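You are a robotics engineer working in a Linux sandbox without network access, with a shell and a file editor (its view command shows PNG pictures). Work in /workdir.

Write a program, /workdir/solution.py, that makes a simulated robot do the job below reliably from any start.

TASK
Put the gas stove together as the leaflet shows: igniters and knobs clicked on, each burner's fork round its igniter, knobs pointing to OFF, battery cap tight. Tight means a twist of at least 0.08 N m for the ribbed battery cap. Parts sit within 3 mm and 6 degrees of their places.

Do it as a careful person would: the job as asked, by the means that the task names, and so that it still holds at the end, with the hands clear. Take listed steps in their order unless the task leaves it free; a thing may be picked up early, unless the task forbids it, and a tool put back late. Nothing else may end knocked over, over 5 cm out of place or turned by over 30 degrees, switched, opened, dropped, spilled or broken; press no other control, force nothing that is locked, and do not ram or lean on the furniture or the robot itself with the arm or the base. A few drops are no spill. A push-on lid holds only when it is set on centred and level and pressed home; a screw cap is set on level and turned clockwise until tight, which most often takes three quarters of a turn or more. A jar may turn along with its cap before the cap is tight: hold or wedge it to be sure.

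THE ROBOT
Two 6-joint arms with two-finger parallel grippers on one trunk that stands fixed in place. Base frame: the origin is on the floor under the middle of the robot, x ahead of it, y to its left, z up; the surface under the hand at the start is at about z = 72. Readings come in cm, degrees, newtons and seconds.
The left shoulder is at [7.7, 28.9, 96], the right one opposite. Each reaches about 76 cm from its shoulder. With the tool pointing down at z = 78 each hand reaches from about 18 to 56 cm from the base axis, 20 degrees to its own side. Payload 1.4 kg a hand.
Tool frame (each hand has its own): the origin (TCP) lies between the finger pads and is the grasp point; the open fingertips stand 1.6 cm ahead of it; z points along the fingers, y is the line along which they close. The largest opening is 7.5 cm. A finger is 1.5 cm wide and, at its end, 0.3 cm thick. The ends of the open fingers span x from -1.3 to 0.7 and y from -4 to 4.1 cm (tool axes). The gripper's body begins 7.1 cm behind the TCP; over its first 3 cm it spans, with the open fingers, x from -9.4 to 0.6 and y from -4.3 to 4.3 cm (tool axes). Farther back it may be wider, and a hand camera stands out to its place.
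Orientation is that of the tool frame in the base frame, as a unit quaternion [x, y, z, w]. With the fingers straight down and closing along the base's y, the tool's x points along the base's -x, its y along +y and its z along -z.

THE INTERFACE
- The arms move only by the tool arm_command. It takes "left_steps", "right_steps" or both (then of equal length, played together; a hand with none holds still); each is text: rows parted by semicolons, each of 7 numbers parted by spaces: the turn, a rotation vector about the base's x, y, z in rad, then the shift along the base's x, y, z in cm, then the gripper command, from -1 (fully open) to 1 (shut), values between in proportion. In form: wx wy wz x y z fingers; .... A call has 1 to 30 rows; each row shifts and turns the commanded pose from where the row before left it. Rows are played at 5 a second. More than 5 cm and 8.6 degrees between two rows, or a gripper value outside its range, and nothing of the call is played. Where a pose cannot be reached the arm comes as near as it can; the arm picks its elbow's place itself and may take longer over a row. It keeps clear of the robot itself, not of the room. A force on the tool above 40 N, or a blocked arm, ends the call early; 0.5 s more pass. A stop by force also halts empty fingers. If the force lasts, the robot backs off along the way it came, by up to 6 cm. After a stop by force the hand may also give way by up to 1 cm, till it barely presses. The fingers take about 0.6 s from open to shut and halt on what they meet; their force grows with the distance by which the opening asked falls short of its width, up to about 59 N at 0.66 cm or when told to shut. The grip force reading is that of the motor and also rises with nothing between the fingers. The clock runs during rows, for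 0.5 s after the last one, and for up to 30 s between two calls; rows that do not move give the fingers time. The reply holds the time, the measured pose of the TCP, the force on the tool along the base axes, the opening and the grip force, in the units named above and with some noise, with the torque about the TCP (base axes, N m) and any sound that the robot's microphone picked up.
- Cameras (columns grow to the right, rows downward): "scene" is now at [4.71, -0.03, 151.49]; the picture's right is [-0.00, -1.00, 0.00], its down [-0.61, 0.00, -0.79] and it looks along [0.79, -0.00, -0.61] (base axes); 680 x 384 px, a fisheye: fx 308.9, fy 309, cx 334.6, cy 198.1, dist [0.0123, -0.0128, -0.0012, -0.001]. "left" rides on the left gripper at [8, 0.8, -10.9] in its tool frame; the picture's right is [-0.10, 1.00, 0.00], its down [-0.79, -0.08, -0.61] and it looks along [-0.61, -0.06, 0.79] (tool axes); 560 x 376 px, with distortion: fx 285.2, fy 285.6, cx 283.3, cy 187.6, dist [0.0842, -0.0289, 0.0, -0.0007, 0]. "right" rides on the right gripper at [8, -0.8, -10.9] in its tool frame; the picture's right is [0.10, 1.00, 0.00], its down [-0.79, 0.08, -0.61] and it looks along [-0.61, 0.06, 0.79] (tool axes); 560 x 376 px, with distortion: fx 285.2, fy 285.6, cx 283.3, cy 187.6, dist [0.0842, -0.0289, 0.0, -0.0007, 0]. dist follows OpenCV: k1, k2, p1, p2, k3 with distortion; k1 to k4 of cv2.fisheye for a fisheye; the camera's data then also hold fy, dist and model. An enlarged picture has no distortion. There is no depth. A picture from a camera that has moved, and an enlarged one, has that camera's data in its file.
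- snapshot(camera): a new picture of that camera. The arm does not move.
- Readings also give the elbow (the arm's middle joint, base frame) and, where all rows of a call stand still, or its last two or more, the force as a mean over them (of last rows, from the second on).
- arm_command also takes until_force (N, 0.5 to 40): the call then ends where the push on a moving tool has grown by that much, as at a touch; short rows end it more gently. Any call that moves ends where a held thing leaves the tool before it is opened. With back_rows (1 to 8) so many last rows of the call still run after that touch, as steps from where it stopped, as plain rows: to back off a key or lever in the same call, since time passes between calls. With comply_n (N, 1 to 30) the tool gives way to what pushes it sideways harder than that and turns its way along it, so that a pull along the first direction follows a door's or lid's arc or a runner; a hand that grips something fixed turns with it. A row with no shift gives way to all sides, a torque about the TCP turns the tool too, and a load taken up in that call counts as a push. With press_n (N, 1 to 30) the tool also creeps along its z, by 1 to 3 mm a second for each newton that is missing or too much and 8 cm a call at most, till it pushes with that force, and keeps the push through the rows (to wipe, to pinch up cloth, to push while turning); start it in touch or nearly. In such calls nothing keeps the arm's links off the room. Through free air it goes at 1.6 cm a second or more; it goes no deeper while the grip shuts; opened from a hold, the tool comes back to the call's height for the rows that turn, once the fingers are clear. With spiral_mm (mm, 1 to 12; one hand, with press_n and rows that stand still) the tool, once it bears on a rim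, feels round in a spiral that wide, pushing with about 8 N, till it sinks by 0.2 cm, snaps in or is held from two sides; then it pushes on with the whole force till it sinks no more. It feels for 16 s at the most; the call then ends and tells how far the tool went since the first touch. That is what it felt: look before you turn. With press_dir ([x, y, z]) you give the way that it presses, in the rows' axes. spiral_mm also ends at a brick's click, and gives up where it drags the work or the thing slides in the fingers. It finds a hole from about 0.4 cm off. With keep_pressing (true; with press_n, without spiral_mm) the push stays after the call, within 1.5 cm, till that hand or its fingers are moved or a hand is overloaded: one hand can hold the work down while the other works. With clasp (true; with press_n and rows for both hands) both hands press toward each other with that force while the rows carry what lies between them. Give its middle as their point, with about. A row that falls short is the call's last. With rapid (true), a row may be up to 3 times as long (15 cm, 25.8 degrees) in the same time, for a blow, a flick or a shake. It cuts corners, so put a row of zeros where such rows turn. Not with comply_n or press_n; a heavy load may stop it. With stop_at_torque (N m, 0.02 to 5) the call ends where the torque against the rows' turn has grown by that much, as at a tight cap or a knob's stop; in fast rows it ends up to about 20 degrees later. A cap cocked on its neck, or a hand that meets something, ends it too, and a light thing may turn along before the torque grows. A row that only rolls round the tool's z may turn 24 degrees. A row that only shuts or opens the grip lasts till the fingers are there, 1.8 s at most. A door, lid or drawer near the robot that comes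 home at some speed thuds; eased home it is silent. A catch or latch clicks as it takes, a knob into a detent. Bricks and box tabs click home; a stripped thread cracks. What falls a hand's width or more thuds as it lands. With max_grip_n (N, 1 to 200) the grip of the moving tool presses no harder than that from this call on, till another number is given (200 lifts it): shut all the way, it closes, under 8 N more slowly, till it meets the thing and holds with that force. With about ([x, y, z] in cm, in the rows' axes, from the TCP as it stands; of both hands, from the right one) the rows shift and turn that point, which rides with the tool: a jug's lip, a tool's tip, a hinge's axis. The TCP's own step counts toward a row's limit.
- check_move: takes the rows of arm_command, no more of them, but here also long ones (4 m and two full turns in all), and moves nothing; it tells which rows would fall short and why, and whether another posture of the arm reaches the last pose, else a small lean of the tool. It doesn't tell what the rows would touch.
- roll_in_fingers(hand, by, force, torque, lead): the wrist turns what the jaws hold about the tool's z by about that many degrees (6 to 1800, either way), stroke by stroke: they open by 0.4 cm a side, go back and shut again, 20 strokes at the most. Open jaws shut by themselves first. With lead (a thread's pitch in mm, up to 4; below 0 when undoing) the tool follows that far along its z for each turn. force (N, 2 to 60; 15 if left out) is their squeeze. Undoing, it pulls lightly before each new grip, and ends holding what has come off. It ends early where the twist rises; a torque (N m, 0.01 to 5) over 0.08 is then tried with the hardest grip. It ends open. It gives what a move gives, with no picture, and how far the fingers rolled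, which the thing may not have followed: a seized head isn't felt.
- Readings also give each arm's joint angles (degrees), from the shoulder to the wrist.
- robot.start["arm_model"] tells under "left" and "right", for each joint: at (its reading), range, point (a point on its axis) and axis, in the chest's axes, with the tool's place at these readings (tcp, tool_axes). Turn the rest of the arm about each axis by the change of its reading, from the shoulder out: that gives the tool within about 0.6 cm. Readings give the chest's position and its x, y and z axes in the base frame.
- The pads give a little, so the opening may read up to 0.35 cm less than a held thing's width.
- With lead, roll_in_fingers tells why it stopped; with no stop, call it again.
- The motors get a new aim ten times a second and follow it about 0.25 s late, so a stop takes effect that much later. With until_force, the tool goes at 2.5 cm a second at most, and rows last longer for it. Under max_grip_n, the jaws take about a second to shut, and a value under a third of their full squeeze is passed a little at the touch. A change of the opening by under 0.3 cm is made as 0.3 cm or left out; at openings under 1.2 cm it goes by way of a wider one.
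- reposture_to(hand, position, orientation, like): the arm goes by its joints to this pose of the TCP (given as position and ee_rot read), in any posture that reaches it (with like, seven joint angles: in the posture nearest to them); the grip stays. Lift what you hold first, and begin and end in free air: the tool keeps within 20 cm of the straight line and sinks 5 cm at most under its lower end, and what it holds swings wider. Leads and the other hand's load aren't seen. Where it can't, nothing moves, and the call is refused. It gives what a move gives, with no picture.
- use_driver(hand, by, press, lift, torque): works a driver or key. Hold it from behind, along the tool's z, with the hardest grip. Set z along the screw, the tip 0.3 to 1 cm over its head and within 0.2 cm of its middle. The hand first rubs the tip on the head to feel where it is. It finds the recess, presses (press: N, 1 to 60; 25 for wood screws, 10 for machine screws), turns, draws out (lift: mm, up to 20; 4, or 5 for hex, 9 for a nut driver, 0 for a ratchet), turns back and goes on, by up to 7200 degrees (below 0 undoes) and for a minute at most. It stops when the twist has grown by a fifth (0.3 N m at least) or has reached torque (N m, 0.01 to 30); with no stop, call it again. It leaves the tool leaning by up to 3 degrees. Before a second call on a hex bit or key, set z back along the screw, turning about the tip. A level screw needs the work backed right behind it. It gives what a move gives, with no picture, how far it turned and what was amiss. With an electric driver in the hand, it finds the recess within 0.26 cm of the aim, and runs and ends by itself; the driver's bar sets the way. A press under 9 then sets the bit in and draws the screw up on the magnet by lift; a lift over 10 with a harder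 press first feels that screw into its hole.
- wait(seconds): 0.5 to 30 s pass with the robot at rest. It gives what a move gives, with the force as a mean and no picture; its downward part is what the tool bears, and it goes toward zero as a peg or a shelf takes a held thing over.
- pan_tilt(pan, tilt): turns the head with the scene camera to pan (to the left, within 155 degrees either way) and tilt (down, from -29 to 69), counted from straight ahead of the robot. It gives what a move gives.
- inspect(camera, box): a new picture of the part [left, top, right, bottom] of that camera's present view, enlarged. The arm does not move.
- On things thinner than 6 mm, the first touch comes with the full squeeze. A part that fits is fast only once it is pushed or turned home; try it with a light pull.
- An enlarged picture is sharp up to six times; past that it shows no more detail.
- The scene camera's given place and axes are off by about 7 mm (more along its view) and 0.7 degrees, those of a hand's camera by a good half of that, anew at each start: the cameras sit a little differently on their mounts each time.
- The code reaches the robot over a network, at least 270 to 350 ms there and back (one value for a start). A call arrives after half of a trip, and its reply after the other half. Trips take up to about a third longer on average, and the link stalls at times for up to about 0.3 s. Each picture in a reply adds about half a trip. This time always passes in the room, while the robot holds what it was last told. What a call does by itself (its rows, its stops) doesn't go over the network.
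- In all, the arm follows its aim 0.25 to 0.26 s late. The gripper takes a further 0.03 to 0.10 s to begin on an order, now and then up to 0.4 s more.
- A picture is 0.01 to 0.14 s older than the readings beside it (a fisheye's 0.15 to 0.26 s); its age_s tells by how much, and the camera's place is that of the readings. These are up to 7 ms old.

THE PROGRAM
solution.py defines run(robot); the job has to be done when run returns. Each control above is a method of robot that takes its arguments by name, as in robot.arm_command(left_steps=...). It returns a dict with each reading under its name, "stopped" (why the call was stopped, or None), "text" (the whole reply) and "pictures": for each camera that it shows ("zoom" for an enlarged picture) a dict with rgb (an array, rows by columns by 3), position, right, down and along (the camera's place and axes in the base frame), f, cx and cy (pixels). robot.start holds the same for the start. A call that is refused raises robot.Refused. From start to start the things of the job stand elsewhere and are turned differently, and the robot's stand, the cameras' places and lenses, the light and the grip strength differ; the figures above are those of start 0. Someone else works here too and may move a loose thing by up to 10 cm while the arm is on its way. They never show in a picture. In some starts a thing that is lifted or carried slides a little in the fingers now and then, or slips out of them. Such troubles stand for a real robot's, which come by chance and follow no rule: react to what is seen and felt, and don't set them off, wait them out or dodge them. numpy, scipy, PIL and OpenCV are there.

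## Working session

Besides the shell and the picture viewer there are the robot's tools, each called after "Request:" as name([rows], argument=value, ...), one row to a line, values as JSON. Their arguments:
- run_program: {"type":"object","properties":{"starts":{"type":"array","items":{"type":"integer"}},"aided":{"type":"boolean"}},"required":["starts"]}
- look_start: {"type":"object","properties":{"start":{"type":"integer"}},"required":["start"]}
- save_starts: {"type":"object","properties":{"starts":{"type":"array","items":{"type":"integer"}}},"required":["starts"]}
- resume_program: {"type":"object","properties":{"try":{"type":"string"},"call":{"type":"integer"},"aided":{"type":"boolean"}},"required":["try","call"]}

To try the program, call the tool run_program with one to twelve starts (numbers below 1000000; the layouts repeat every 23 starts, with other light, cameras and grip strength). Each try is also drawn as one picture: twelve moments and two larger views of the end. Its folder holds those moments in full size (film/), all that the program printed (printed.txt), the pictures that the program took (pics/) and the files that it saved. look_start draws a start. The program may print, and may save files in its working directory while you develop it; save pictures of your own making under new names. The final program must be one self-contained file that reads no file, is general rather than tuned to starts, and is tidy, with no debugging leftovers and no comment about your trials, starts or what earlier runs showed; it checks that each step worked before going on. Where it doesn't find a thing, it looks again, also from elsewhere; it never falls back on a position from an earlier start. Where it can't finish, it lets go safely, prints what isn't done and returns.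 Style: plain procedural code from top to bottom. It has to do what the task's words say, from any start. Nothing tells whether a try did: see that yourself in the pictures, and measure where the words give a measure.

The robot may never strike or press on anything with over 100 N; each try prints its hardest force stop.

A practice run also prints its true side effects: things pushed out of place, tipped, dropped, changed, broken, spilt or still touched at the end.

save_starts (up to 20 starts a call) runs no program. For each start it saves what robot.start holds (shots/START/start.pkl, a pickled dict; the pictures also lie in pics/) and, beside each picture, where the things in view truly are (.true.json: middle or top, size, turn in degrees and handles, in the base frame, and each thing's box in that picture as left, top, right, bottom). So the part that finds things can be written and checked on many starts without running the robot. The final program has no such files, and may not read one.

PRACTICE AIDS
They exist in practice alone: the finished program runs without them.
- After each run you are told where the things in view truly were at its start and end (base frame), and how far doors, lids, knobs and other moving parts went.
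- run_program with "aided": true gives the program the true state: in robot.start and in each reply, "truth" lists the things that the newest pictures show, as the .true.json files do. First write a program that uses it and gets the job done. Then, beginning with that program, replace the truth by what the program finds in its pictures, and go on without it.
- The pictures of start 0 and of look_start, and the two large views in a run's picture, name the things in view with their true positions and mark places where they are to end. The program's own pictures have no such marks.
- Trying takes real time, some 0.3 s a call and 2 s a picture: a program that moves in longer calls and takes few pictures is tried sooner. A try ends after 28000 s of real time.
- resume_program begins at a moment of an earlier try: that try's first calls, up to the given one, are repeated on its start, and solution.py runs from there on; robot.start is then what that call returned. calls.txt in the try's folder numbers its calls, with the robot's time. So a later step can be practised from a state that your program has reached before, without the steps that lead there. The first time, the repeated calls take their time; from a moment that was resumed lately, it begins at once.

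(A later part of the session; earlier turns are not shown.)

```bash
cd /workdir; cat src/f_arm.py src/g_see.py
```

```text
# ---------------------------------------------------------------- arms

UPPER_ARM, FOREARM, WRIST_LINK, ELBOW_BEND = 26.4, 25.225, 7.4, 13.77
WRIST = np.array([-4.4, 0, -16.63])
LOWEST, HIGHEST = np.array([-148, -88, 16, -88, 2, -118]), np.array([173, 118, 175, 88, 178, 118])
PARKED = np.array([-85., 0, 97, 82, 90, 0])
# Per joint: stiffness in N cm a radian, how far it trails a moving command, and how far it sags.
STIFFNESS = 100 * np.array([80, 80, 80, 13, 13, 13])
LAG, SAG = np.array([.4, 1.45, .8, 1., .8, .78]), np.array([0, .33, .15, 0, 0, 0])
SHOULDER = np.eye(6)[1]
# How a wrist joint answers a short pulse: the size at which it starts to move, and its share of the rest.
PULSE_START, PULSE_GAIN = np.array([1.35, 1.35, 1.1]), .4


def forward(side, q):
    """The tool's pose at these joint angles."""
    heading = turn(UP * -side * q[0])
    pitches = np.radians([q[1], q[1] + q[2] - ELBOW_BEND, q[1] + q[2] + q[3]])
    links = np.array([UPPER_ARM, FOREARM, WRIST_LINK])
    wrist = (6, 30 * side, 96) + heading @ (2 + links @ np.sin(pitches), 0, links @ np.cos(pitches))
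    R = heading @ Rotation.from_euler('YXZ', [q[1] + q[2] + q[3], side * (90 - q[4]), -side * q[5]], True).as_matrix()
    return frame(wrist - R @ WRIST, R)


def backward(side, T):
    """The joint angles for a pose of the tool, and the length of arm left to spare."""
    wrist = apply(T, WRIST) - (6, 30 * side, 96)
    heading = np.degrees(np.arctan2(wrist[1], wrist[0]))
    pitch, swing, roll = Rotation.from_matrix(turn(UP * -heading) @ T[:3, :3]).as_euler('YXZ', True)
    out = length(wrist[:2]) - 2 - WRIST_LINK * np.sin(np.radians(pitch))
    up = wrist[2] - WRIST_LINK * np.cos(np.radians(pitch))
    bend = np.arccos(np.clip((out ** 2 + up ** 2 - UPPER_ARM ** 2 - FOREARM ** 2) / (2 * UPPER_ARM * FOREARM), -1, 1))
    shoulder = np.degrees(np.arctan2(out, up) - np.arctan2(FOREARM * np.sin(bend), UPPER_ARM + FOREARM * np.cos(bend)))
    elbow = np.degrees(bend) + ELBOW_BEND
    q = np.array([-side * heading, shoulder, elbow, pitch % 360 - shoulder - elbow, 90 - side * swing, -side * roll])
    return q, UPPER_ARM + FOREARM - np.hypot(out, up)


def tool_pose(arm, q=None, errors=None):
    """Where the tool truly is at these readings, by the arm's calibrated errors."""
    q, errors = arm['q'] if q is None else q, arm['errors'] if errors is None else errors
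    sag = errors[18:] * (np.sin(np.radians([q[1], q[1] + q[2], q[1] + q[2] + q[3]])) - (.8, .8, .4))
    T = forward(arm['side'], q + errors[6:12] + np.r_[0, sag, 0, 0])
    return twist(errors[:6], np.array([55., 0, TABLE])) @ T @ twist(errors[12:18])


def angles_for(arm, T):
    """The readings at which the tool truly has this pose, and the length of arm left to spare."""
    read = T
    for _ in range(3):
        q, spare = backward(arm['side'], read)
        read = forward(arm['side'], q) @ inverse(tool_pose(arm, q)) @ T
    return backward(arm['side'], read)


def within_limits(q):
    """An arm that is folded tightly follows its commands badly, so that counts as a limit too."""
    return (q > LOWEST + 4).all() and (q < HIGHEST - 4).all() and q[2] < 154


def can_reach(arm, T, margin):
    q, spare = angles_for(arm, T)
    return spare > margin and within_limits(q)


def heading(arm, point):
    return np.degrees(np.arctan2(point[1] - 30 * arm['side'], point[0] - 6))


def reach_of(arm):
    return length(arm['read'][:2, 3] - (6, 30 * arm['side']))


def jacobian(arm, q, point):
    """Turn and shift of a point of the tool for a degree of each joint."""
    T = forward(arm['side'], q)
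    return np.array([twist_of(forward(arm['side'], q + dq) @ inverse(T), apply(T, point)) for dq in .01 * np.eye(6)]).T * 100


def yielding(arm, q, force, point):
    """How far the commands must lie beyond the joints for this point of the tool to exert a force."""
    return np.degrees(np.degrees(jacobian(arm, q, point)[3:].T @ force) / STIFFNESS)


def take_readings(arm, reply):
    name = arm['name']
    T = frame(reply[name + '_position'], Rotation.from_quat(reply[name + '_ee_rot']).as_matrix())
    arm.update(read=T, q=backward(arm['side'], T)[0], width=reply[name + '_width'], text=reply['text'],
               stopped=reply.get('stopped'))
    arm.update(force=np.array(reply[name + '_wrist_force']), torque=np.array(reply[name + '_wrist_torque']))  # dev


def renew_aim(arm, shift=np.zeros(3)):
    """Shift clear and give the arm a command that is known exactly, as it is not for either arm after a stop."""
    robot, name = arm['robot'], arm['name']
    row = ' '.join(f'{value:.4f}' for value in (0, 0, 0, *shift / 3, arm['grip']))
    take_readings(arm, robot.arm_command(**{name + '_steps': ';'.join([row] * 3)}))
    T = arm['read']
    try:
        take_readings(arm, robot.reposture_to(hand=name, position=list(T[:3, 3]),
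                                              orientation=list(Rotation.from_matrix(T[:3, :3]).as_quat())))
        arm['unsure'].discard(name)
    except robot.Refused as refusal:
        print(f'The {name} arm keeps its old command: {refusal}')
    arm.update(aim=T, aim_q=backward(arm['side'], T)[0])


def play(arm, commands, **options):
    """Command these joint angles, a row each, with rows in between where a step is too long."""
    rows = []
    for goal in commands:
        start, goal = arm['aim_q'], np.clip(goal, LOWEST, HIGHEST)
        for count in range(1, 99):
            poses = [arm['aim']] + [forward(arm['side'], q) for q in np.linspace(start, goal, count + 1)[1:]]
            steps = np.array([twist_of(b @ inverse(a), a[:3, 3]) for a, b in zip(poses, poses[1:])])
            if length(steps[:, :3]).max() < 8.4 and length(steps[:, 3:]).max() < 4.8:
                break
        rows += [' '.join(f'{value:.6f}' for value in (*np.radians(step[:3]), *step[3:], arm['grip'])) for step in steps]
        arm.update(aim=poses[-1], aim_q=goal)
    for first in range(0, len(rows), 30):
        reply = arm['robot'].arm_command(**{arm['name'] + '_steps': ';'.join(rows[first:first + 30])}, **options)
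        take_readings(arm, reply)
        if reply['stopped']:
            note('STOP', reply['stopped'])  # dev
            arm.update(aim=arm['read'], aim_q=arm['q'])
            arm['unsure'].update(SIDE)
            raise Setback(reply['stopped'])


def load_offset(arm, q):
    held = arm['held']
    return yielding(arm, q, UP * held['weight'], held['in_hand'][:3, 3]) - SAG if held else -SAG


def lead(change):
    """What a command must add to a change of the joints to make up for their friction."""
    return LAG * np.clip(change / .3, -1, 1)


def glide(arm, waypoints, speed=4., force=np.zeros(3), point=np.zeros(3), **options):
    """Move through these joint angles at about `speed` cm a row, against a force that grows on the way."""
    path = [arm['q']]
    for goal in waypoints:
        a, b = forward(arm['side'], path[-1]), forward(arm['side'], goal)
        way = max(length(b[:3, 3] - a[:3, 3]), np.abs(goal - path[-1]).max() * .6)
        path += list(np.linspace(path[-1], goal, int(way / speed) + 2)[1:])
    leads = [lead(path[min(k + 3, len(path) - 1)] - path[max(k - 3, 0)]) for k in range(1, len(path))]
    push = yielding(arm, path[-1], force, point)
    commands = [q + leads[k] + load_offset(arm, q) + push * (k + 1) / len(leads) for k, q in enumerate(path[1:])]
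    play(arm, commands + commands[-1:] * 2, **options)
    note('glide', arm['name'], reach_of(arm), leads[-1], arm['q'] - path[-1], level=4)  # dev


def straight(arm, T):
    """Joint angles along the straight line from where the tool is to a pose."""
    here = tool_pose(arm)
    change = twist_of(T @ inverse(here), here[:3, 3])
    count = int(max(length(change[3:]) / 3, length(change[:3]) / 8)) + 1
    return [angles_for(arm, twist(change * (k + 1) / count, here[:3, 3]) @ here)[0] for k in range(count)]


def raised(T, rise):
    return frame(UP * rise) @ T


def drawn_in(arm, T):
    """Joint angles for a pose, brought nearer if the arm would be almost straight, where it moves unsurely."""
    outward = turn(UP * heading(arm, T[:3, 3]))[:, 0]
    return angles_for(arm, frame(-outward * max(1.5 - angles_for(arm, T)[1], 0)) @ T)[0]


def level_way(arm, start, end):
    """Joint angles that swing the tool round the shoulder from one pose to another and keep its load level."""
    swing = lambda angle: twist(np.r_[0, 0, angle, 0, 0, 0], np.array([6., 30 * arm['side'], 0]))
    a, b = heading(arm, start[:3, 3]), heading(arm, end[:3, 3])
    first = swing(-a) @ start
    short = twist_of(swing(-b) @ end @ inverse(first), first[:3, 3])
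    long = np.r_[short[:3] * (1 - 360 / (length(short[:3]) + 1e-6)), short[3:]]
    shares = np.linspace(0, 1, int(max(abs(b - a), length(short[:3]), 2 * length(short[3:])) / 12) + 2)
    ways = [[drawn_in(arm, swing(a + (b - a) * t) @ twist(change * t, first[:3, 3]) @ first) for t in shares]
            for change in ([short, long] if length(short[:3]) > 120 else [short])]
    return min(ways, key=lambda way: np.abs(np.diff(way, axis=0)).sum())[1:-1]


def travel(arm, T):
    """Go to a pose: straight up, across at a height that clears everything, and straight down."""
    if arm['name'] in arm['unsure']:
        renew_aim(arm)
    here = tool_pose(arm)
    level = TABLE + TOP + 8.5 + (max(arm['held']['depth'], 1.6) if arm['held'] else 1.6)
    if length(T[:2, 3] - here[:2, 3]) < 2.5 and length(turn_of(T[:3, :3] @ here[:3, :3].T)) < 12:
        return glide(arm, straight(arm, T))
    up, down = ([raised(pose, rise) for rise in np.arange(0, max(level - pose[2, 3], 0) + 2.5, 3)] for pose in (here, T))
    across = level_way(arm, up[-1], down[-1]) if arm['held'] else []
    glide(arm, [drawn_in(arm, pose) for pose in up[1:]] + across + [drawn_in(arm, pose) for pose in down[::-1]])


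def park(arm):
    if np.abs(arm['q'] - PARKED).max() > 10:
        if arm['name'] in arm['unsure']:
            renew_aim(arm)
        here = tool_pose(arm)
        way = [drawn_in(arm, raised(here, rise)) for rise in np.arange(3, TABLE + 20 - here[2, 3], 3)]
        glide(arm, way + [np.r_[(2 * arm['q'][0] + PARKED[0]) / 3, PARKED[1:]], PARKED])


def make_room(job, arm=None):
    """Park every arm but this one."""
    for other in job['arms'].values():
        if other is not arm:
            park(other)


def pulse(arm, change):
    """Shift the wrist's joints by less than their friction allows a steady command to: by one short push each."""
    q, sense = arm['q'], ((change < 0).astype(int), np.arange(3))
    rest = q + load_offset(arm, q)
    push = np.sign(change) * (arm['pulse'][sense] + np.abs(change) / PULSE_GAIN)
    play(arm, [rest, rest + np.r_[0, 0, 0, push * min(1, 8 / length(push))], rest])
    moved = (arm['q'] - q)[3:] + (np.sum((arm['q'] - q)[1:3]), 0, 0)
    short = (change - moved) * np.sign(change) / PULSE_GAIN
    arm['pulse'][sense] += np.clip(.6 * short + .15 * (np.abs(moved) < .06), -.6, .6) * (change != 0)
    arm['pulse'] = np.clip(arm['pulse'], PULSE_START - 1, PULSE_START + 1.2)
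    note('pulse', change, moved, level=3)  # dev
    return moved


def poise(arm, T, point):
    """Go to where the shoulder alone can lower a point of the tool to where the pose T has it."""
    q = angles_for(arm, T)[0]
    glide(arm, straight(arm, tool_pose(arm, q + SHOULDER * .9 / jacobian(arm, q, point)[5, 1])), 2)
    height = apply(tool_pose(arm), point)[2] - apply(T, point)[2]
    if height < .4:
        lower_by_shoulder(arm, height - .9, point, 0.)


def settle(arm, T, point, sideways, turning=99., along=None):
    """Aim a point of the tool, by pulses of the wrist, so that lowering the shoulder (or else a move along
    the given direction) brings it to where the pose T has it. Gives the miss that is left."""
    stuck = 0
    for _ in range(9):
        here, J = tool_pose(arm), jacobian(arm, arm['q'], point)
        miss = twist_of(T @ inverse(here), apply(here, point))
        way = J[:, 1] if along is None else np.r_[0, 0, 0, along]
        off = length(np.cross(miss[3:], way[3:])) / length(way[3:])
        first = 2 if abs(miss[2]) > turning else 3
        if off < sideways and first == 3 or stuck > 2:
            break
        change = np.zeros(3)
        change[:5 - first] = np.linalg.solve(np.c_[way, J[:, 3:8 - first]][first:], miss[first:])[1:]
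        change *= (np.abs(change) * length(J[3:, 3:].T) > .5 * sideways) | (first == 2)
        if not change.any():
            break
        stuck = stuck + 1 if length(pulse(arm, change * min(1, 1.6 / np.abs(change).max()))) < .08 else 0
    note('settled', _, 'off', off, 'dz', miss[5], 'turn', miss[:3], level=2)  # dev
    return off


def lower_by_shoulder(arm, drop, point, force=1.5):
    """Lower a point of the tool while friction holds all other joints still. Gives how far it sank."""
    q, height = arm['q'], apply(tool_pose(arm), point)[2]
    change = SHOULDER * (np.sign(drop) * LAG[1] - drop / jacobian(arm, q, point)[5, 1]) + yielding(arm, q, -UP * force, point)
    play(arm, [q + load_offset(arm, q) + change * share for share in (.6, .85, 1, 1)])
    note('lower', drop, height - apply(tool_pose(arm), point)[2], force, reach_of(arm), level=3)  # dev
    return height - apply(tool_pose(arm), point)[2]


def touch_down(arm, drop, point):
    """Lower a point of the tool until it rests on what is expected about that far below."""
    for expected in (max(drop, 0), 0):
        if lower_by_shoulder(arm, expected + .55, point) < expected + .3:
            return


def set_opening(arm, opening):
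    arm['grip'] = round(float(np.clip(1 - opening / 3.75, -1, 1)), 4)


def open_to(arm, opening):
    """Open the fingers, with the arm left at rest where it is."""
    arm['held'] = None
    play(arm, [arm['q']])
    set_opening(arm, opening)
    play(arm, [arm['aim_q']] * 2)


def squeeze(arm, force):
    arm['grip'] = 1
    play(arm, [arm['aim_q']], max_grip_n=force)
    play(arm, [arm['aim_q']] * 2)


# ---------------------------------------------------------------- looking

def new_arm(robot, name, unsure):
    """An arm's state. Its camera's true place on the gripper is found from the fingers in the first picture."""
    doubt = spread(.8, .8, 1, 1.2, 1.2, 1.2, .5, .6, .6, 2, 1, 2, .3, .3, .3, .05, .05, .05, .7, .7, .7)
    arm = dict(name=name, side=SIDE[name], robot=robot, grip=-1, held=None, errors=np.zeros(len(doubt)), doubt=doubt,
               pulse=np.tile(PULSE_START, (2, 1)), unsure=unsure)
    take_readings(arm, robot.start)
    picture = read_picture(robot.start['pictures'][name])
    picture['pose'] = arm['given_mount'] = inverse(arm['read']) @ picture['pose']
    T, share, _ = fit_pose(picture, fingers_shape(arm['width']), np.eye(4), spread(.4, .4, .4, .3, .3, .3))
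    note('fingers', name, share, twist_of(T))  # dev
    arm['mount'] = inverse(T) @ picture['pose']
    arm['lens'] = {key: picture[key] for key in ('focus', 'middle', 'dist', 'model', 'size')}
    return arm


def box_around(view, points, margin):
    """The box of a camera's view that holds these points."""
    pixels = project(view, points)
    size = min((pixels.max(0) - pixels.min(0)).max() + 2 * margin, view['size'].min())
    corner = np.clip((pixels.max(0) + pixels.min(0) - size) / 2, 0, view['size'] - size)
    return [int(value) for value in (*corner, *(corner + size))]


def hand_picture(arm, points=None, margin=25):
    """A picture from the hand, enlarged round the points if there are any, with the fingers left out."""
    if points is None:
        data = arm['robot'].snapshot(camera=arm['name'])['pictures'][arm['name']]
    else:
        box = box_around(dict(arm['lens'], pose=tool_pose(arm) @ arm['mount']), points, margin)
        data = arm['robot'].inspect(camera=arm['name'], box=box)['pictures']['zoom']
    picture = read_picture(data)
    arm['q'] = backward(arm['side'], picture['pose'] @ inverse(arm['given_mount']))[0]
    picture['pose'] = tool_pose(arm) @ arm['mount']
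    for piece in FINGER_PIECES:
        for side in (1, -1):
            corners = np.array([(x, side * (arm['width'] / 2 + y), z) for x, z, *span in piece for y in span])
            hide(picture, apply(tool_pose(arm), corners), int(1 + picture['focus'][0] / 190))
    return picture


def tool_rotation(yaw, tilt):
    """The tool pointing down and, by the tilt, forward along the yaw, with the fingers side by side."""
    return turn(UP * yaw) @ turn((0, 180 - tilt, 0))


def calibrate(job, arm):
    """Find the arm's errors from how the stove looks to its camera from several poses."""
    side, views = arm['side'], 0
    for x, y, z, tilt, swing in ((14, -16, 19, 15, 0), (12, -6, 16, 35, 0), (3, -12, 15, 25, -15), (18, -13, 14, 5, -25),
                                 (8, -18, 13, 40, 20), (12, -2, 13, 35, 0)):
        point = apply(job['stove'], (-side * x, y, z))
        poses = [frame(point, tool_rotation(heading(arm, point) + side * swing, more)) for more in range(tilt, 56, 5)]
        poses = [T for T in poses if can_reach(arm, T, 2)]
        if not poses:
            continue
        travel(arm, poses[0])
        picture, pivot = hand_picture(arm), tool_pose(arm)[:3, 3]
        H = np.array([twist_of(tool_pose(arm, errors=arm['errors'] + change) @ inverse(tool_pose(arm)), pivot)
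                      for change in -.01 * np.eye(len(arm['errors']))]).T * 100
        doubt = H @ arm['doubt'] @ H.T + spread(.12, .12, .15, .08, .08, .05)
        T, share, left = fit_pose(picture, SHAPES['stove'], job['stove'], doubt, standing(job), pivot)
        note('calibrate', share, twist_of(T @ inverse(job['stove']), pivot))  # dev
        keep('calibrate', picture, [('stove', T)])  # dev
        if share > .6:
            gain = arm['doubt'] @ H.T @ np.linalg.inv(doubt)
            arm['errors'] = arm['errors'] + gain @ twist_of(T @ inverse(job['stove']), pivot)
            arm['doubt'] = arm['doubt'] - gain @ (doubt - left) @ gain.T
            views += 1
    note('errors', arm['errors'])  # dev
    return views


def standing(job):
    """The shapes and poses of the parts that are already on the stove."""
    return [(SHAPES[kind], job['stove'] @ seat) for kind, seat in job['seated']]


def scene_pictures(job, stove):
    """Enlarged pictures from the head of a stove that stands about there, and of the table on both its sides."""
    job['robot'].pan_tilt(pan=float(np.degrees(np.arctan2(stove[1, 3], stove[0, 3]))), tilt=52)
    wide = read_picture(job['robot'].snapshot(camera='scene')['pictures']['scene'])
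    boxes = [box_around(wide, apply(stove, [(x, -5, 1)]), 95) for x in (0, -38, 38)]
    return [read_picture(job['robot'].inspect(camera='scene', box=box)['pictures']['zoom']) for box in boxes]


def survey(job):
    """Find the stove with the head's camera, and then the things whose places are not known."""
    for pan in (None, 0, 45, -45):
        guess = job['stove']
        if pan is not None:
            job['robot'].pan_tilt(pan=pan, tilt=52)
            guess = find_stove(read_picture(job['robot'].snapshot(camera='scene')['pictures']['scene']))
        if guess is None:
            continue
        pictures = scene_pictures(job, guess)
        T, share, _ = fit_pose(pictures[0], SHAPES['stove'], guess, spread(.8, .8, 3, 1.5, 1.5, 1), standing(job))
        note('scene', share, twist_of(T @ inverse(guess), guess[:3, 3]))  # dev
        if share > .5:
            break
    else:
        raise Setback('the stove is not to be seen')
    if job['stove'] is None or length(T[:2, 3] - job['stove'][:2, 3]) + abs(yaw_of(T) - yaw_of(job['stove'])) / 3 > .6:
        job['stove'] = upright((*T[:2, 3], TABLE), yaw_of(T))
    for picture in pictures:
        picture['pose'] = job['stove'] @ inverse(T) @ picture['pose']
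    spot_lost(job, pictures, table_grid(job['stove'][:3, 3], 70, .45))


def spot_lost(job, pictures, grid):
    for picture in pictures:
        hide(picture, apply(job['stove'], [(x, y, z) for x in (-20.3, 20.3) for y in (-13, 13) for z in (1, TOP)]), 1)
        for thing in job['things']:
            hide(picture, apply(thing['pose'], SHAPES[thing['kind']]['points']), 1)
    for thing in find_things(pictures, job['lost'], grid):
        job['lost'].remove(thing['kind'])
        job['things'].append(thing)
        if thing['kind'] == 'rack':
            job['things'] += [dict(kind=slot[0], pose=thing['pose'] @ frame(slot[1]), slot=slot) for slot in job['slots']]
    for picture in pictures: keep('survey', picture, [(t['kind'], t['pose']) for t in job['things']])  # dev
    note('lost', job['lost'])  # dev


def search_by_hand(job):
    """Look over the table, place by place, with the hands' cameras for things that the head does not see."""
    for x, y in ((28, 10), (28, -15), (10, -24), (48, -15), (48, 10), (10, 24)):
        for spot in apply(job['stove'], [(x, y, 0), (-x, y, 0)]):
            views = [(arm, frame(spot, tool_rotation(heading(arm, spot), tilt)) @ frame((4, 0, -22)))
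                     for tilt in range(0, 41, 5) for arm in job['arms'].values()]
            views = [view for view in views if can_reach(*view, 2)]
            if job['lost'] and views:
                arm, T = views[0]
                make_room(job, arm)
                travel(arm, T)
                spot_lost(job, [hand_picture(arm, spot + np.array([(-10, -10, 0), (10, 10, 0), (-10, 10, 0), (10, -10, 0)]))],
                          table_grid(spot, 18, .35))


def lose(job, thing):
    """Forget where a thing was. What stands in the rack is found again with the rack."""
    racked = 'slot' in thing
    job['things'] = [other for other in job['things']
                     if other is not thing and not (racked and ('slot' in other or other['kind'] == 'rack'))]
    job['lost'].append('rack' if racked else thing['kind'])


def outline_of(job):
    """The hull of everything that stands on the table, within which there surely is table."""
    things = [dict(kind='stove', pose=job['stove'])] + job['things']
    points = np.vstack([apply(thing['pose'], SHAPES[thing['kind']]['points']) for thing in things])
    return cv2.convexHull(points[:, :2].astype(np.float32))
```

```bash
cd /workdir; cat src/h_plan.py src/z_run.py
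```

```text
# ---------------------------------------------------------------- choosing grasps

PAD, NIBS = np.array([-.1, 0, 1.05]), np.array([(.6, 0, 1.6), (-.86, 0, 1.5)])
TILTS = [*range(0, 51, 5), 53, 56, 58, 60, -8, -16]
EASY, BLOCKED = 80, 200


def grasp(kind, part, yaw, tilt, side=1):
    """The tool's pose in a part's frame. A drip ring is pinched across its sloping flange, from one side."""
    R = tool_rotation(yaw, tilt)
    if kind == 'drip ring':
        R = turn(UP * yaw) @ turn((-52 * side, 0, 0)) @ tool_rotation(0, 0)
        return frame(turn(UP * yaw) @ (0, 6.5 * side, 1.34) - R @ PAD, R)
    back = 3.4 if kind == 'pan support' else .09 * max(tilt - 50, 0)
    return frame((*(turn(UP * yaw) @ (-back, 0, 0) - R @ PAD)[:2], part['tip'] - (NIBS @ R[2]).min()), R)


def grasp_yaws(kind, part, radial):
    """The directions, in a part's frame, from which it can be taken by an arm that comes from the radial one."""
    if kind == 'drip ring':
        return np.arange(0, 360, 10)
    fixed = {'knob': (90, 270), 'pan support': (45, 135, 225, 315)} if part['tip'] else {}
    return [yaw for yaw in fixed.get(kind, radial + np.arange(-60, 61, 10))
            if abs(wrap(yaw - radial)) < 110 and not (kind.endswith('head') and abs(wrap(yaw, 180)) < 40)]


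def obstacles(job, skip=None):
    """What the gripper must keep clear of, as boxes with round corners: pose, half sizes, radius, height."""
    stove = job['stove']
    found = [(stove, (20, 12.6), .4, TOP), (stove @ frame((22, 6.5, 0)), (1.2, 0), .5, 3.5)]
    found += [(stove @ frame((x, PANEL_Y, 0)), (0, 0), 1., TOP + 1.9) for x in (-BURNER_X, 0, BURNER_X)]
    placed = [(kind, stove @ seat) for kind, seat in job['seated']]
    for kind, T in placed + [(thing['kind'], thing['pose']) for thing in job['things'] if thing is not skip]:
        size = ((12, 2), 0) if kind == 'rack' else ((0, 0), SHAPES[kind]['radius'])
        found.append((T, *size, SHAPES[kind]['height']))
    return found


def clearance(boxes, points):
    """For each point, its distance from the nearest box."""
    gaps = [np.full(len(points), 99.)]
    for T, half, radius, height in boxes:
        local = apply(inverse(T), points)
        beside = length(np.maximum(np.abs(local[:, :2]) - half, 0)) - radius
        gaps.append(np.hypot(np.maximum(beside, 0), np.maximum(local[:, 2] - height, 0)))
    return np.min(gaps, 0)


def finger_points(opening, tips):
    """Points all over the outer faces of the fingers."""
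    corners = np.array([(x, opening / 2 + outer, z) for x, z, _, outer in FINGER_PIECES[0][0 if tips else 2:] + FINGER_PIECES[1]])
    points = np.vstack([np.linspace(a, b, 6) for k, a in enumerate(corners) for b in corners[k + 1:k + 5]])
    return np.vstack([points, points * (1, -1, 1)])


def posture_cost(arm, T, fingers, ground, boxes, margin):
    """How awkward a pose of the tool is: the wrist's swing, and nearness to things other than the ground."""
    q, spare = angles_for(arm, T)
    if spare < margin or not within_limits(q):
        return np.inf
    camera = apply(T, [arm['mount'][:3, 3], arm['mount'][:3, 3] + (-1, 0, -2.5)])
    higher = [box for box in boxes if box[0][2, 3] + box[3] > ground + .1]
    gap = min(clearance(boxes, camera).min() - 1.9, camera[:, 2].min() - TABLE - 1.3, clearance(higher, apply(T, fingers)).min())
    strain = abs(q[4] - 90) / 2 + abs(q[5]) / 12 + 50 * max(1.5 - spare, 0) + max(q[2] - 140, 0)
    return strain + 25 * max(1 - gap, 0) ** 2 + BLOCKED * (gap < .15)


def end_yaws(kind, free, yaw, radial):
    """The turns about its axis that a part may have at its goal. The fingers must miss the sockets round a well."""
    if kind == 'drip ring':
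        return [quarter + aside - yaw for quarter in range(0, 360, 90) for aside in (-20, -10, 0, 10, 20)]
    return radial - yaw + np.arange(-60, 61, 10) if free else np.arange(0, 360, SHAPES[kind]['period'])


def plan_move(job, thing, part, goals, wish=None):
    """The cheapest way to take a thing to one of the goals, with its last pose in the stove's frame.
    With a wish, the goals are only places on the way, where the thing is to come as near to that pose as it can."""
    kind, period = thing['kind'], SHAPES[thing['kind']]['period']
    best, boxes, fetch = dict(cost=np.inf), obstacles(job, thing), wish is not None
    opened, shut = finger_points(min(part['width'] + part['play'], 7.5), True), finger_points(part['width'] + 1, fetch)
    ways = [(0, 1), (0, -1)] if kind == 'drip ring' else [(tilt, 1) for tilt in TILTS if tilt <= part['steep']]
    for tilt, side in ways:
        for arm in job['arms'].values() if abs(tilt) < best['cost'] else ():
            yaws = grasp_yaws(kind, part, heading(arm, thing['pose'][:3, 3]) - yaw_of(thing['pose']))
            picks = [(abs(tilt) + posture_cost(arm, thing['pose'] @ grasp(kind, part, yaw, tilt, side), opened,
                                          thing['pose'][2, 3], boxes, .2 if fetch else 1.2), yaw) for yaw in yaws]
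            for cost, yaw in sorted(picks)[:None if period else 1]:
                G = grasp(kind, part, yaw, tilt, side)
                ends = [goal @ upright((0, 0, 0), extra) for goal in goals if cost < best['cost']
                        for extra in end_yaws(kind, fetch or not period, yaw, heading(arm, goal[:3, 3]) - yaw_of(goal))]
                for end in ends:
                    total = cost + (shortfall(end, wish, period) if fetch else 0)
                    if total < best['cost']:
                        total += posture_cost(arm, raised(end @ G, part['stop']), shut, end[2, 3], boxes,
                                              3.5 if kind == 'battery cap' and not fetch else 2)
                    if total < best['cost']:
                        best = dict(cost=total, thing=thing, part=part, arm=arm, grasp=G, fetch=fetch,
                                    end=inverse(job['stove']) @ end)
    return best


def shortfall(T, wish, period):
    return length(T[:3, 3] - wish[:3, 3]) / 2 + (abs(wrap(yaw_of(T) - yaw_of(wish), period)) * .7 if period else 0)


def free_places(job, thing, near, shun=None):
    """Some places to stand a thing on: on the stove's panel, and on the table within the outline of the first layout."""
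    radius, boxes = SHAPES[thing['kind']]['radius'], obstacles(job, thing)
    grid = table_grid(job['stove'][:3, 3], 60, 2.)
    grid = grid[clearance(boxes, grid) > radius + (4 if radius < 4 else 1.5)]
    grid = grid[[cv2.pointPolygonTest(job['outline'], tuple(point[:2]), True) > radius for point in grid]]
    grid = grid[length(grid - shun) > radius + 18] if shun is not None else grid
    places = []
    for point in grid[np.argsort(length(grid - near))]:
        if len(places) < 4 and all(length(point - place) > 6 for place in places):
            places.append(point)
    panel = apply(job['stove'], [(x, -9.5, TOP) for x in (-16.3, -4.7, 4.7, 16.3)])
    places += list(panel[clearance(boxes[1:], panel) > radius + .8]) if radius < 3 and shun is None else []
    return [upright(place) for place in places]


def candidates(job, kind):
    return [thing for thing in job['things'] if thing['kind'] == kind]


def next_move(job, kind, goal, patient):
    """Take the nearest such part to the goal if that is easy; else bring it nearer or turn it; else clear away
    what hinders both."""
    if not candidates(job, kind):
        raise Setback(f'no {kind} is to be seen')
    thing = min(candidates(job, kind), key=lambda thing: length(thing['pose'][:3, 3] - goal[:3, 3]))

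    def options(job):
        direct = plan_move(job, thing, HANDLING[thing['kind']], [goal])
        if direct['cost'] < (EASY if patient else BLOCKED) or thing['kind'] not in FETCHING:
            return direct
        fetch = plan_move(job, thing, FETCHING[thing['kind']], free_places(job, thing, goal[:3, 3]), goal)
        return fetch if fetch['cost'] < BLOCKED else direct

    plan = options(job)
    for other in sorted(job['things'], key=lambda other: length(other['pose'][:3, 3] - thing['pose'][:3, 3]))[1:5]:
        if plan['cost'] >= BLOCKED and other['kind'] in FETCHING:
            if options(dict(job, things=[kept for kept in job['things'] if kept is not other]))['cost'] < BLOCKED:
                wish = upright(other['pose'][:3, 3], yaw_of(job['stove']))
                places = free_places(job, other, wish[:3, 3], thing['pose'][:3, 3])
                plan = min(plan, plan_move(job, other, FETCHING[other['kind']], places, wish), key=lambda plan: plan['cost'])
    if plan['cost'] == np.inf:
        raise Setback(f"the {thing['kind']} is out of reach")
    note('plan', plan['thing']['kind'], plan['fetch'], plan['cost'], plan['arm']['name'], 180 - lean_of(plan['grasp']))  # dev
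    return plan
# ---------------------------------------------------------------- the job

def steps():
    """The leaflet's steps in order: the part, and the side of the stove that it goes on."""
    sized = lambda part: [('large ' + part, -1), ('small ' + part, 1)]
    both = lambda part: [(part, -1), (part, 1)]
    return (both('igniter') + both('mixer tube') + both('drip ring') + sized('burner head') + sized('flame ring')
            + sized('burner cap') + both('bezel') + [('battery', 0)] + both('knob') + [('battery cap', 0)] + both('pan support'))


def look_again(job):
    """Find what has gone from its place: with the head, and then from elsewhere with the hands."""
    job['lost'] = [kind for kind in job['lost'] if kind != 'stove']
    make_room(job)
    survey(job)
    if not any(arm['held'] for arm in job['arms'].values()):
        search_by_hand(job)


def back_off(job, arm):
    """After a setback, rise clear: with the part if it is still in the fingers, else with the fingers open."""
    held = arm['held']
    if held and not holds(arm, held):
        job['lost'].append(held['kind'])
    if not (held and holds(arm, held)):
        set_opening(arm, max(arm['width'] + 1.2, 3.75 * (1 - arm['grip'])))
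        arm['held'] = None
        renew_aim(arm)
        renew_aim(arm, -2.5 * arm['read'][:3, 2])
    renew_aim(arm, UP * 4)


def fit_part(job, kind, side):
    """Bring a part to its seat, by way of other places if need be, and try again after a setback."""
    plan, detours = None, 0
    for _ in range(9):
        try:
            if {kind, 'stove'} & set(job['lost']) or not (plan and plan['arm']['held']) and not candidates(job, kind):
                look_again(job)
            if not (plan and plan['arm']['held']):
                plan = None
                plan = next_move(job, kind, job['stove'] @ seat_of(kind, side), detours < 2)
                make_room(job, plan['arm'])
                take(job, plan['arm'], plan['thing'], plan['part'], plan['grasp'])
            if not plan['fetch']:
                DEV['seat'] = plan['end']  # dev
                return put(job, plan['arm'], plan['end'])
            set_down(job, plan['arm'], job['stove'] @ plan['end'])
            detours += 1
            checkpoint(job, 'fetched')  # dev
        except Setback as trouble:
            print(f'Setback: {trouble}')
            note('SETBACK', trouble, level=0)  # dev
            if plan:
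                keep('setback', hand_picture(plan['arm']), [])  # dev
                back_off(job, plan['arm'])
            if globals().get('ONCE') and _ >= 5: break  # dev
    return False


def begin(job):
    """Find the stove and the parts, and calibrate both arms."""
    make_room(job)
    survey(job)
    for arm in job['arms'].values():
        make_room(job, arm)
        calibrate(job, arm)
    search_by_hand(job)
    job['outline'] = outline_of(job)


def stand_down(job):
    """Put down whatever is still held, and take the hands clear."""
    for arm in job['arms'].values():
        try:
            if arm['held']:
                places = free_places(job, arm['held'], tool_pose(arm)[:3, 3])
                place = next(T for T in places + [upright((*held_pose(arm)[:2, 3], TABLE + TOP))])
                set_down(job, arm, upright(place[:3, 3], yaw_of(held_pose(arm))))
            park(arm)
        except Setback as trouble:
            print(f'Setback: {trouble}')
            back_off(job, arm)


def run(robot):
    robot = Proxy(robot)  # dev
    unsure, undone = set(SIDE), steps()
    if RESUME: job = restore(robot)  # dev
    if not RESUME: job = dict(robot=robot, arms={name: new_arm(robot, name, unsure) for name in SIDE}, stove=None, things=[], seated=[], lost=list(ON_TABLE), slots=IN_RACK); begin(job)  # dev
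    for number, (kind, side) in enumerate(steps()):
        if number < job.get('step', 0) or not wanted_step(robot, number): continue  # dev
        job['step'] = number; checkpoint(job, f'{number} {kind} {side}')  # dev
        if number >= UNTIL: return  # dev
        if not fit_part(job, kind, side):
            print(f'Not done: {kind}')
            if any(arm['held'] for arm in job['arms'].values()):
                stand_down(job)
    checkpoint(job, 'end')  # dev
    stand_down(job)
```

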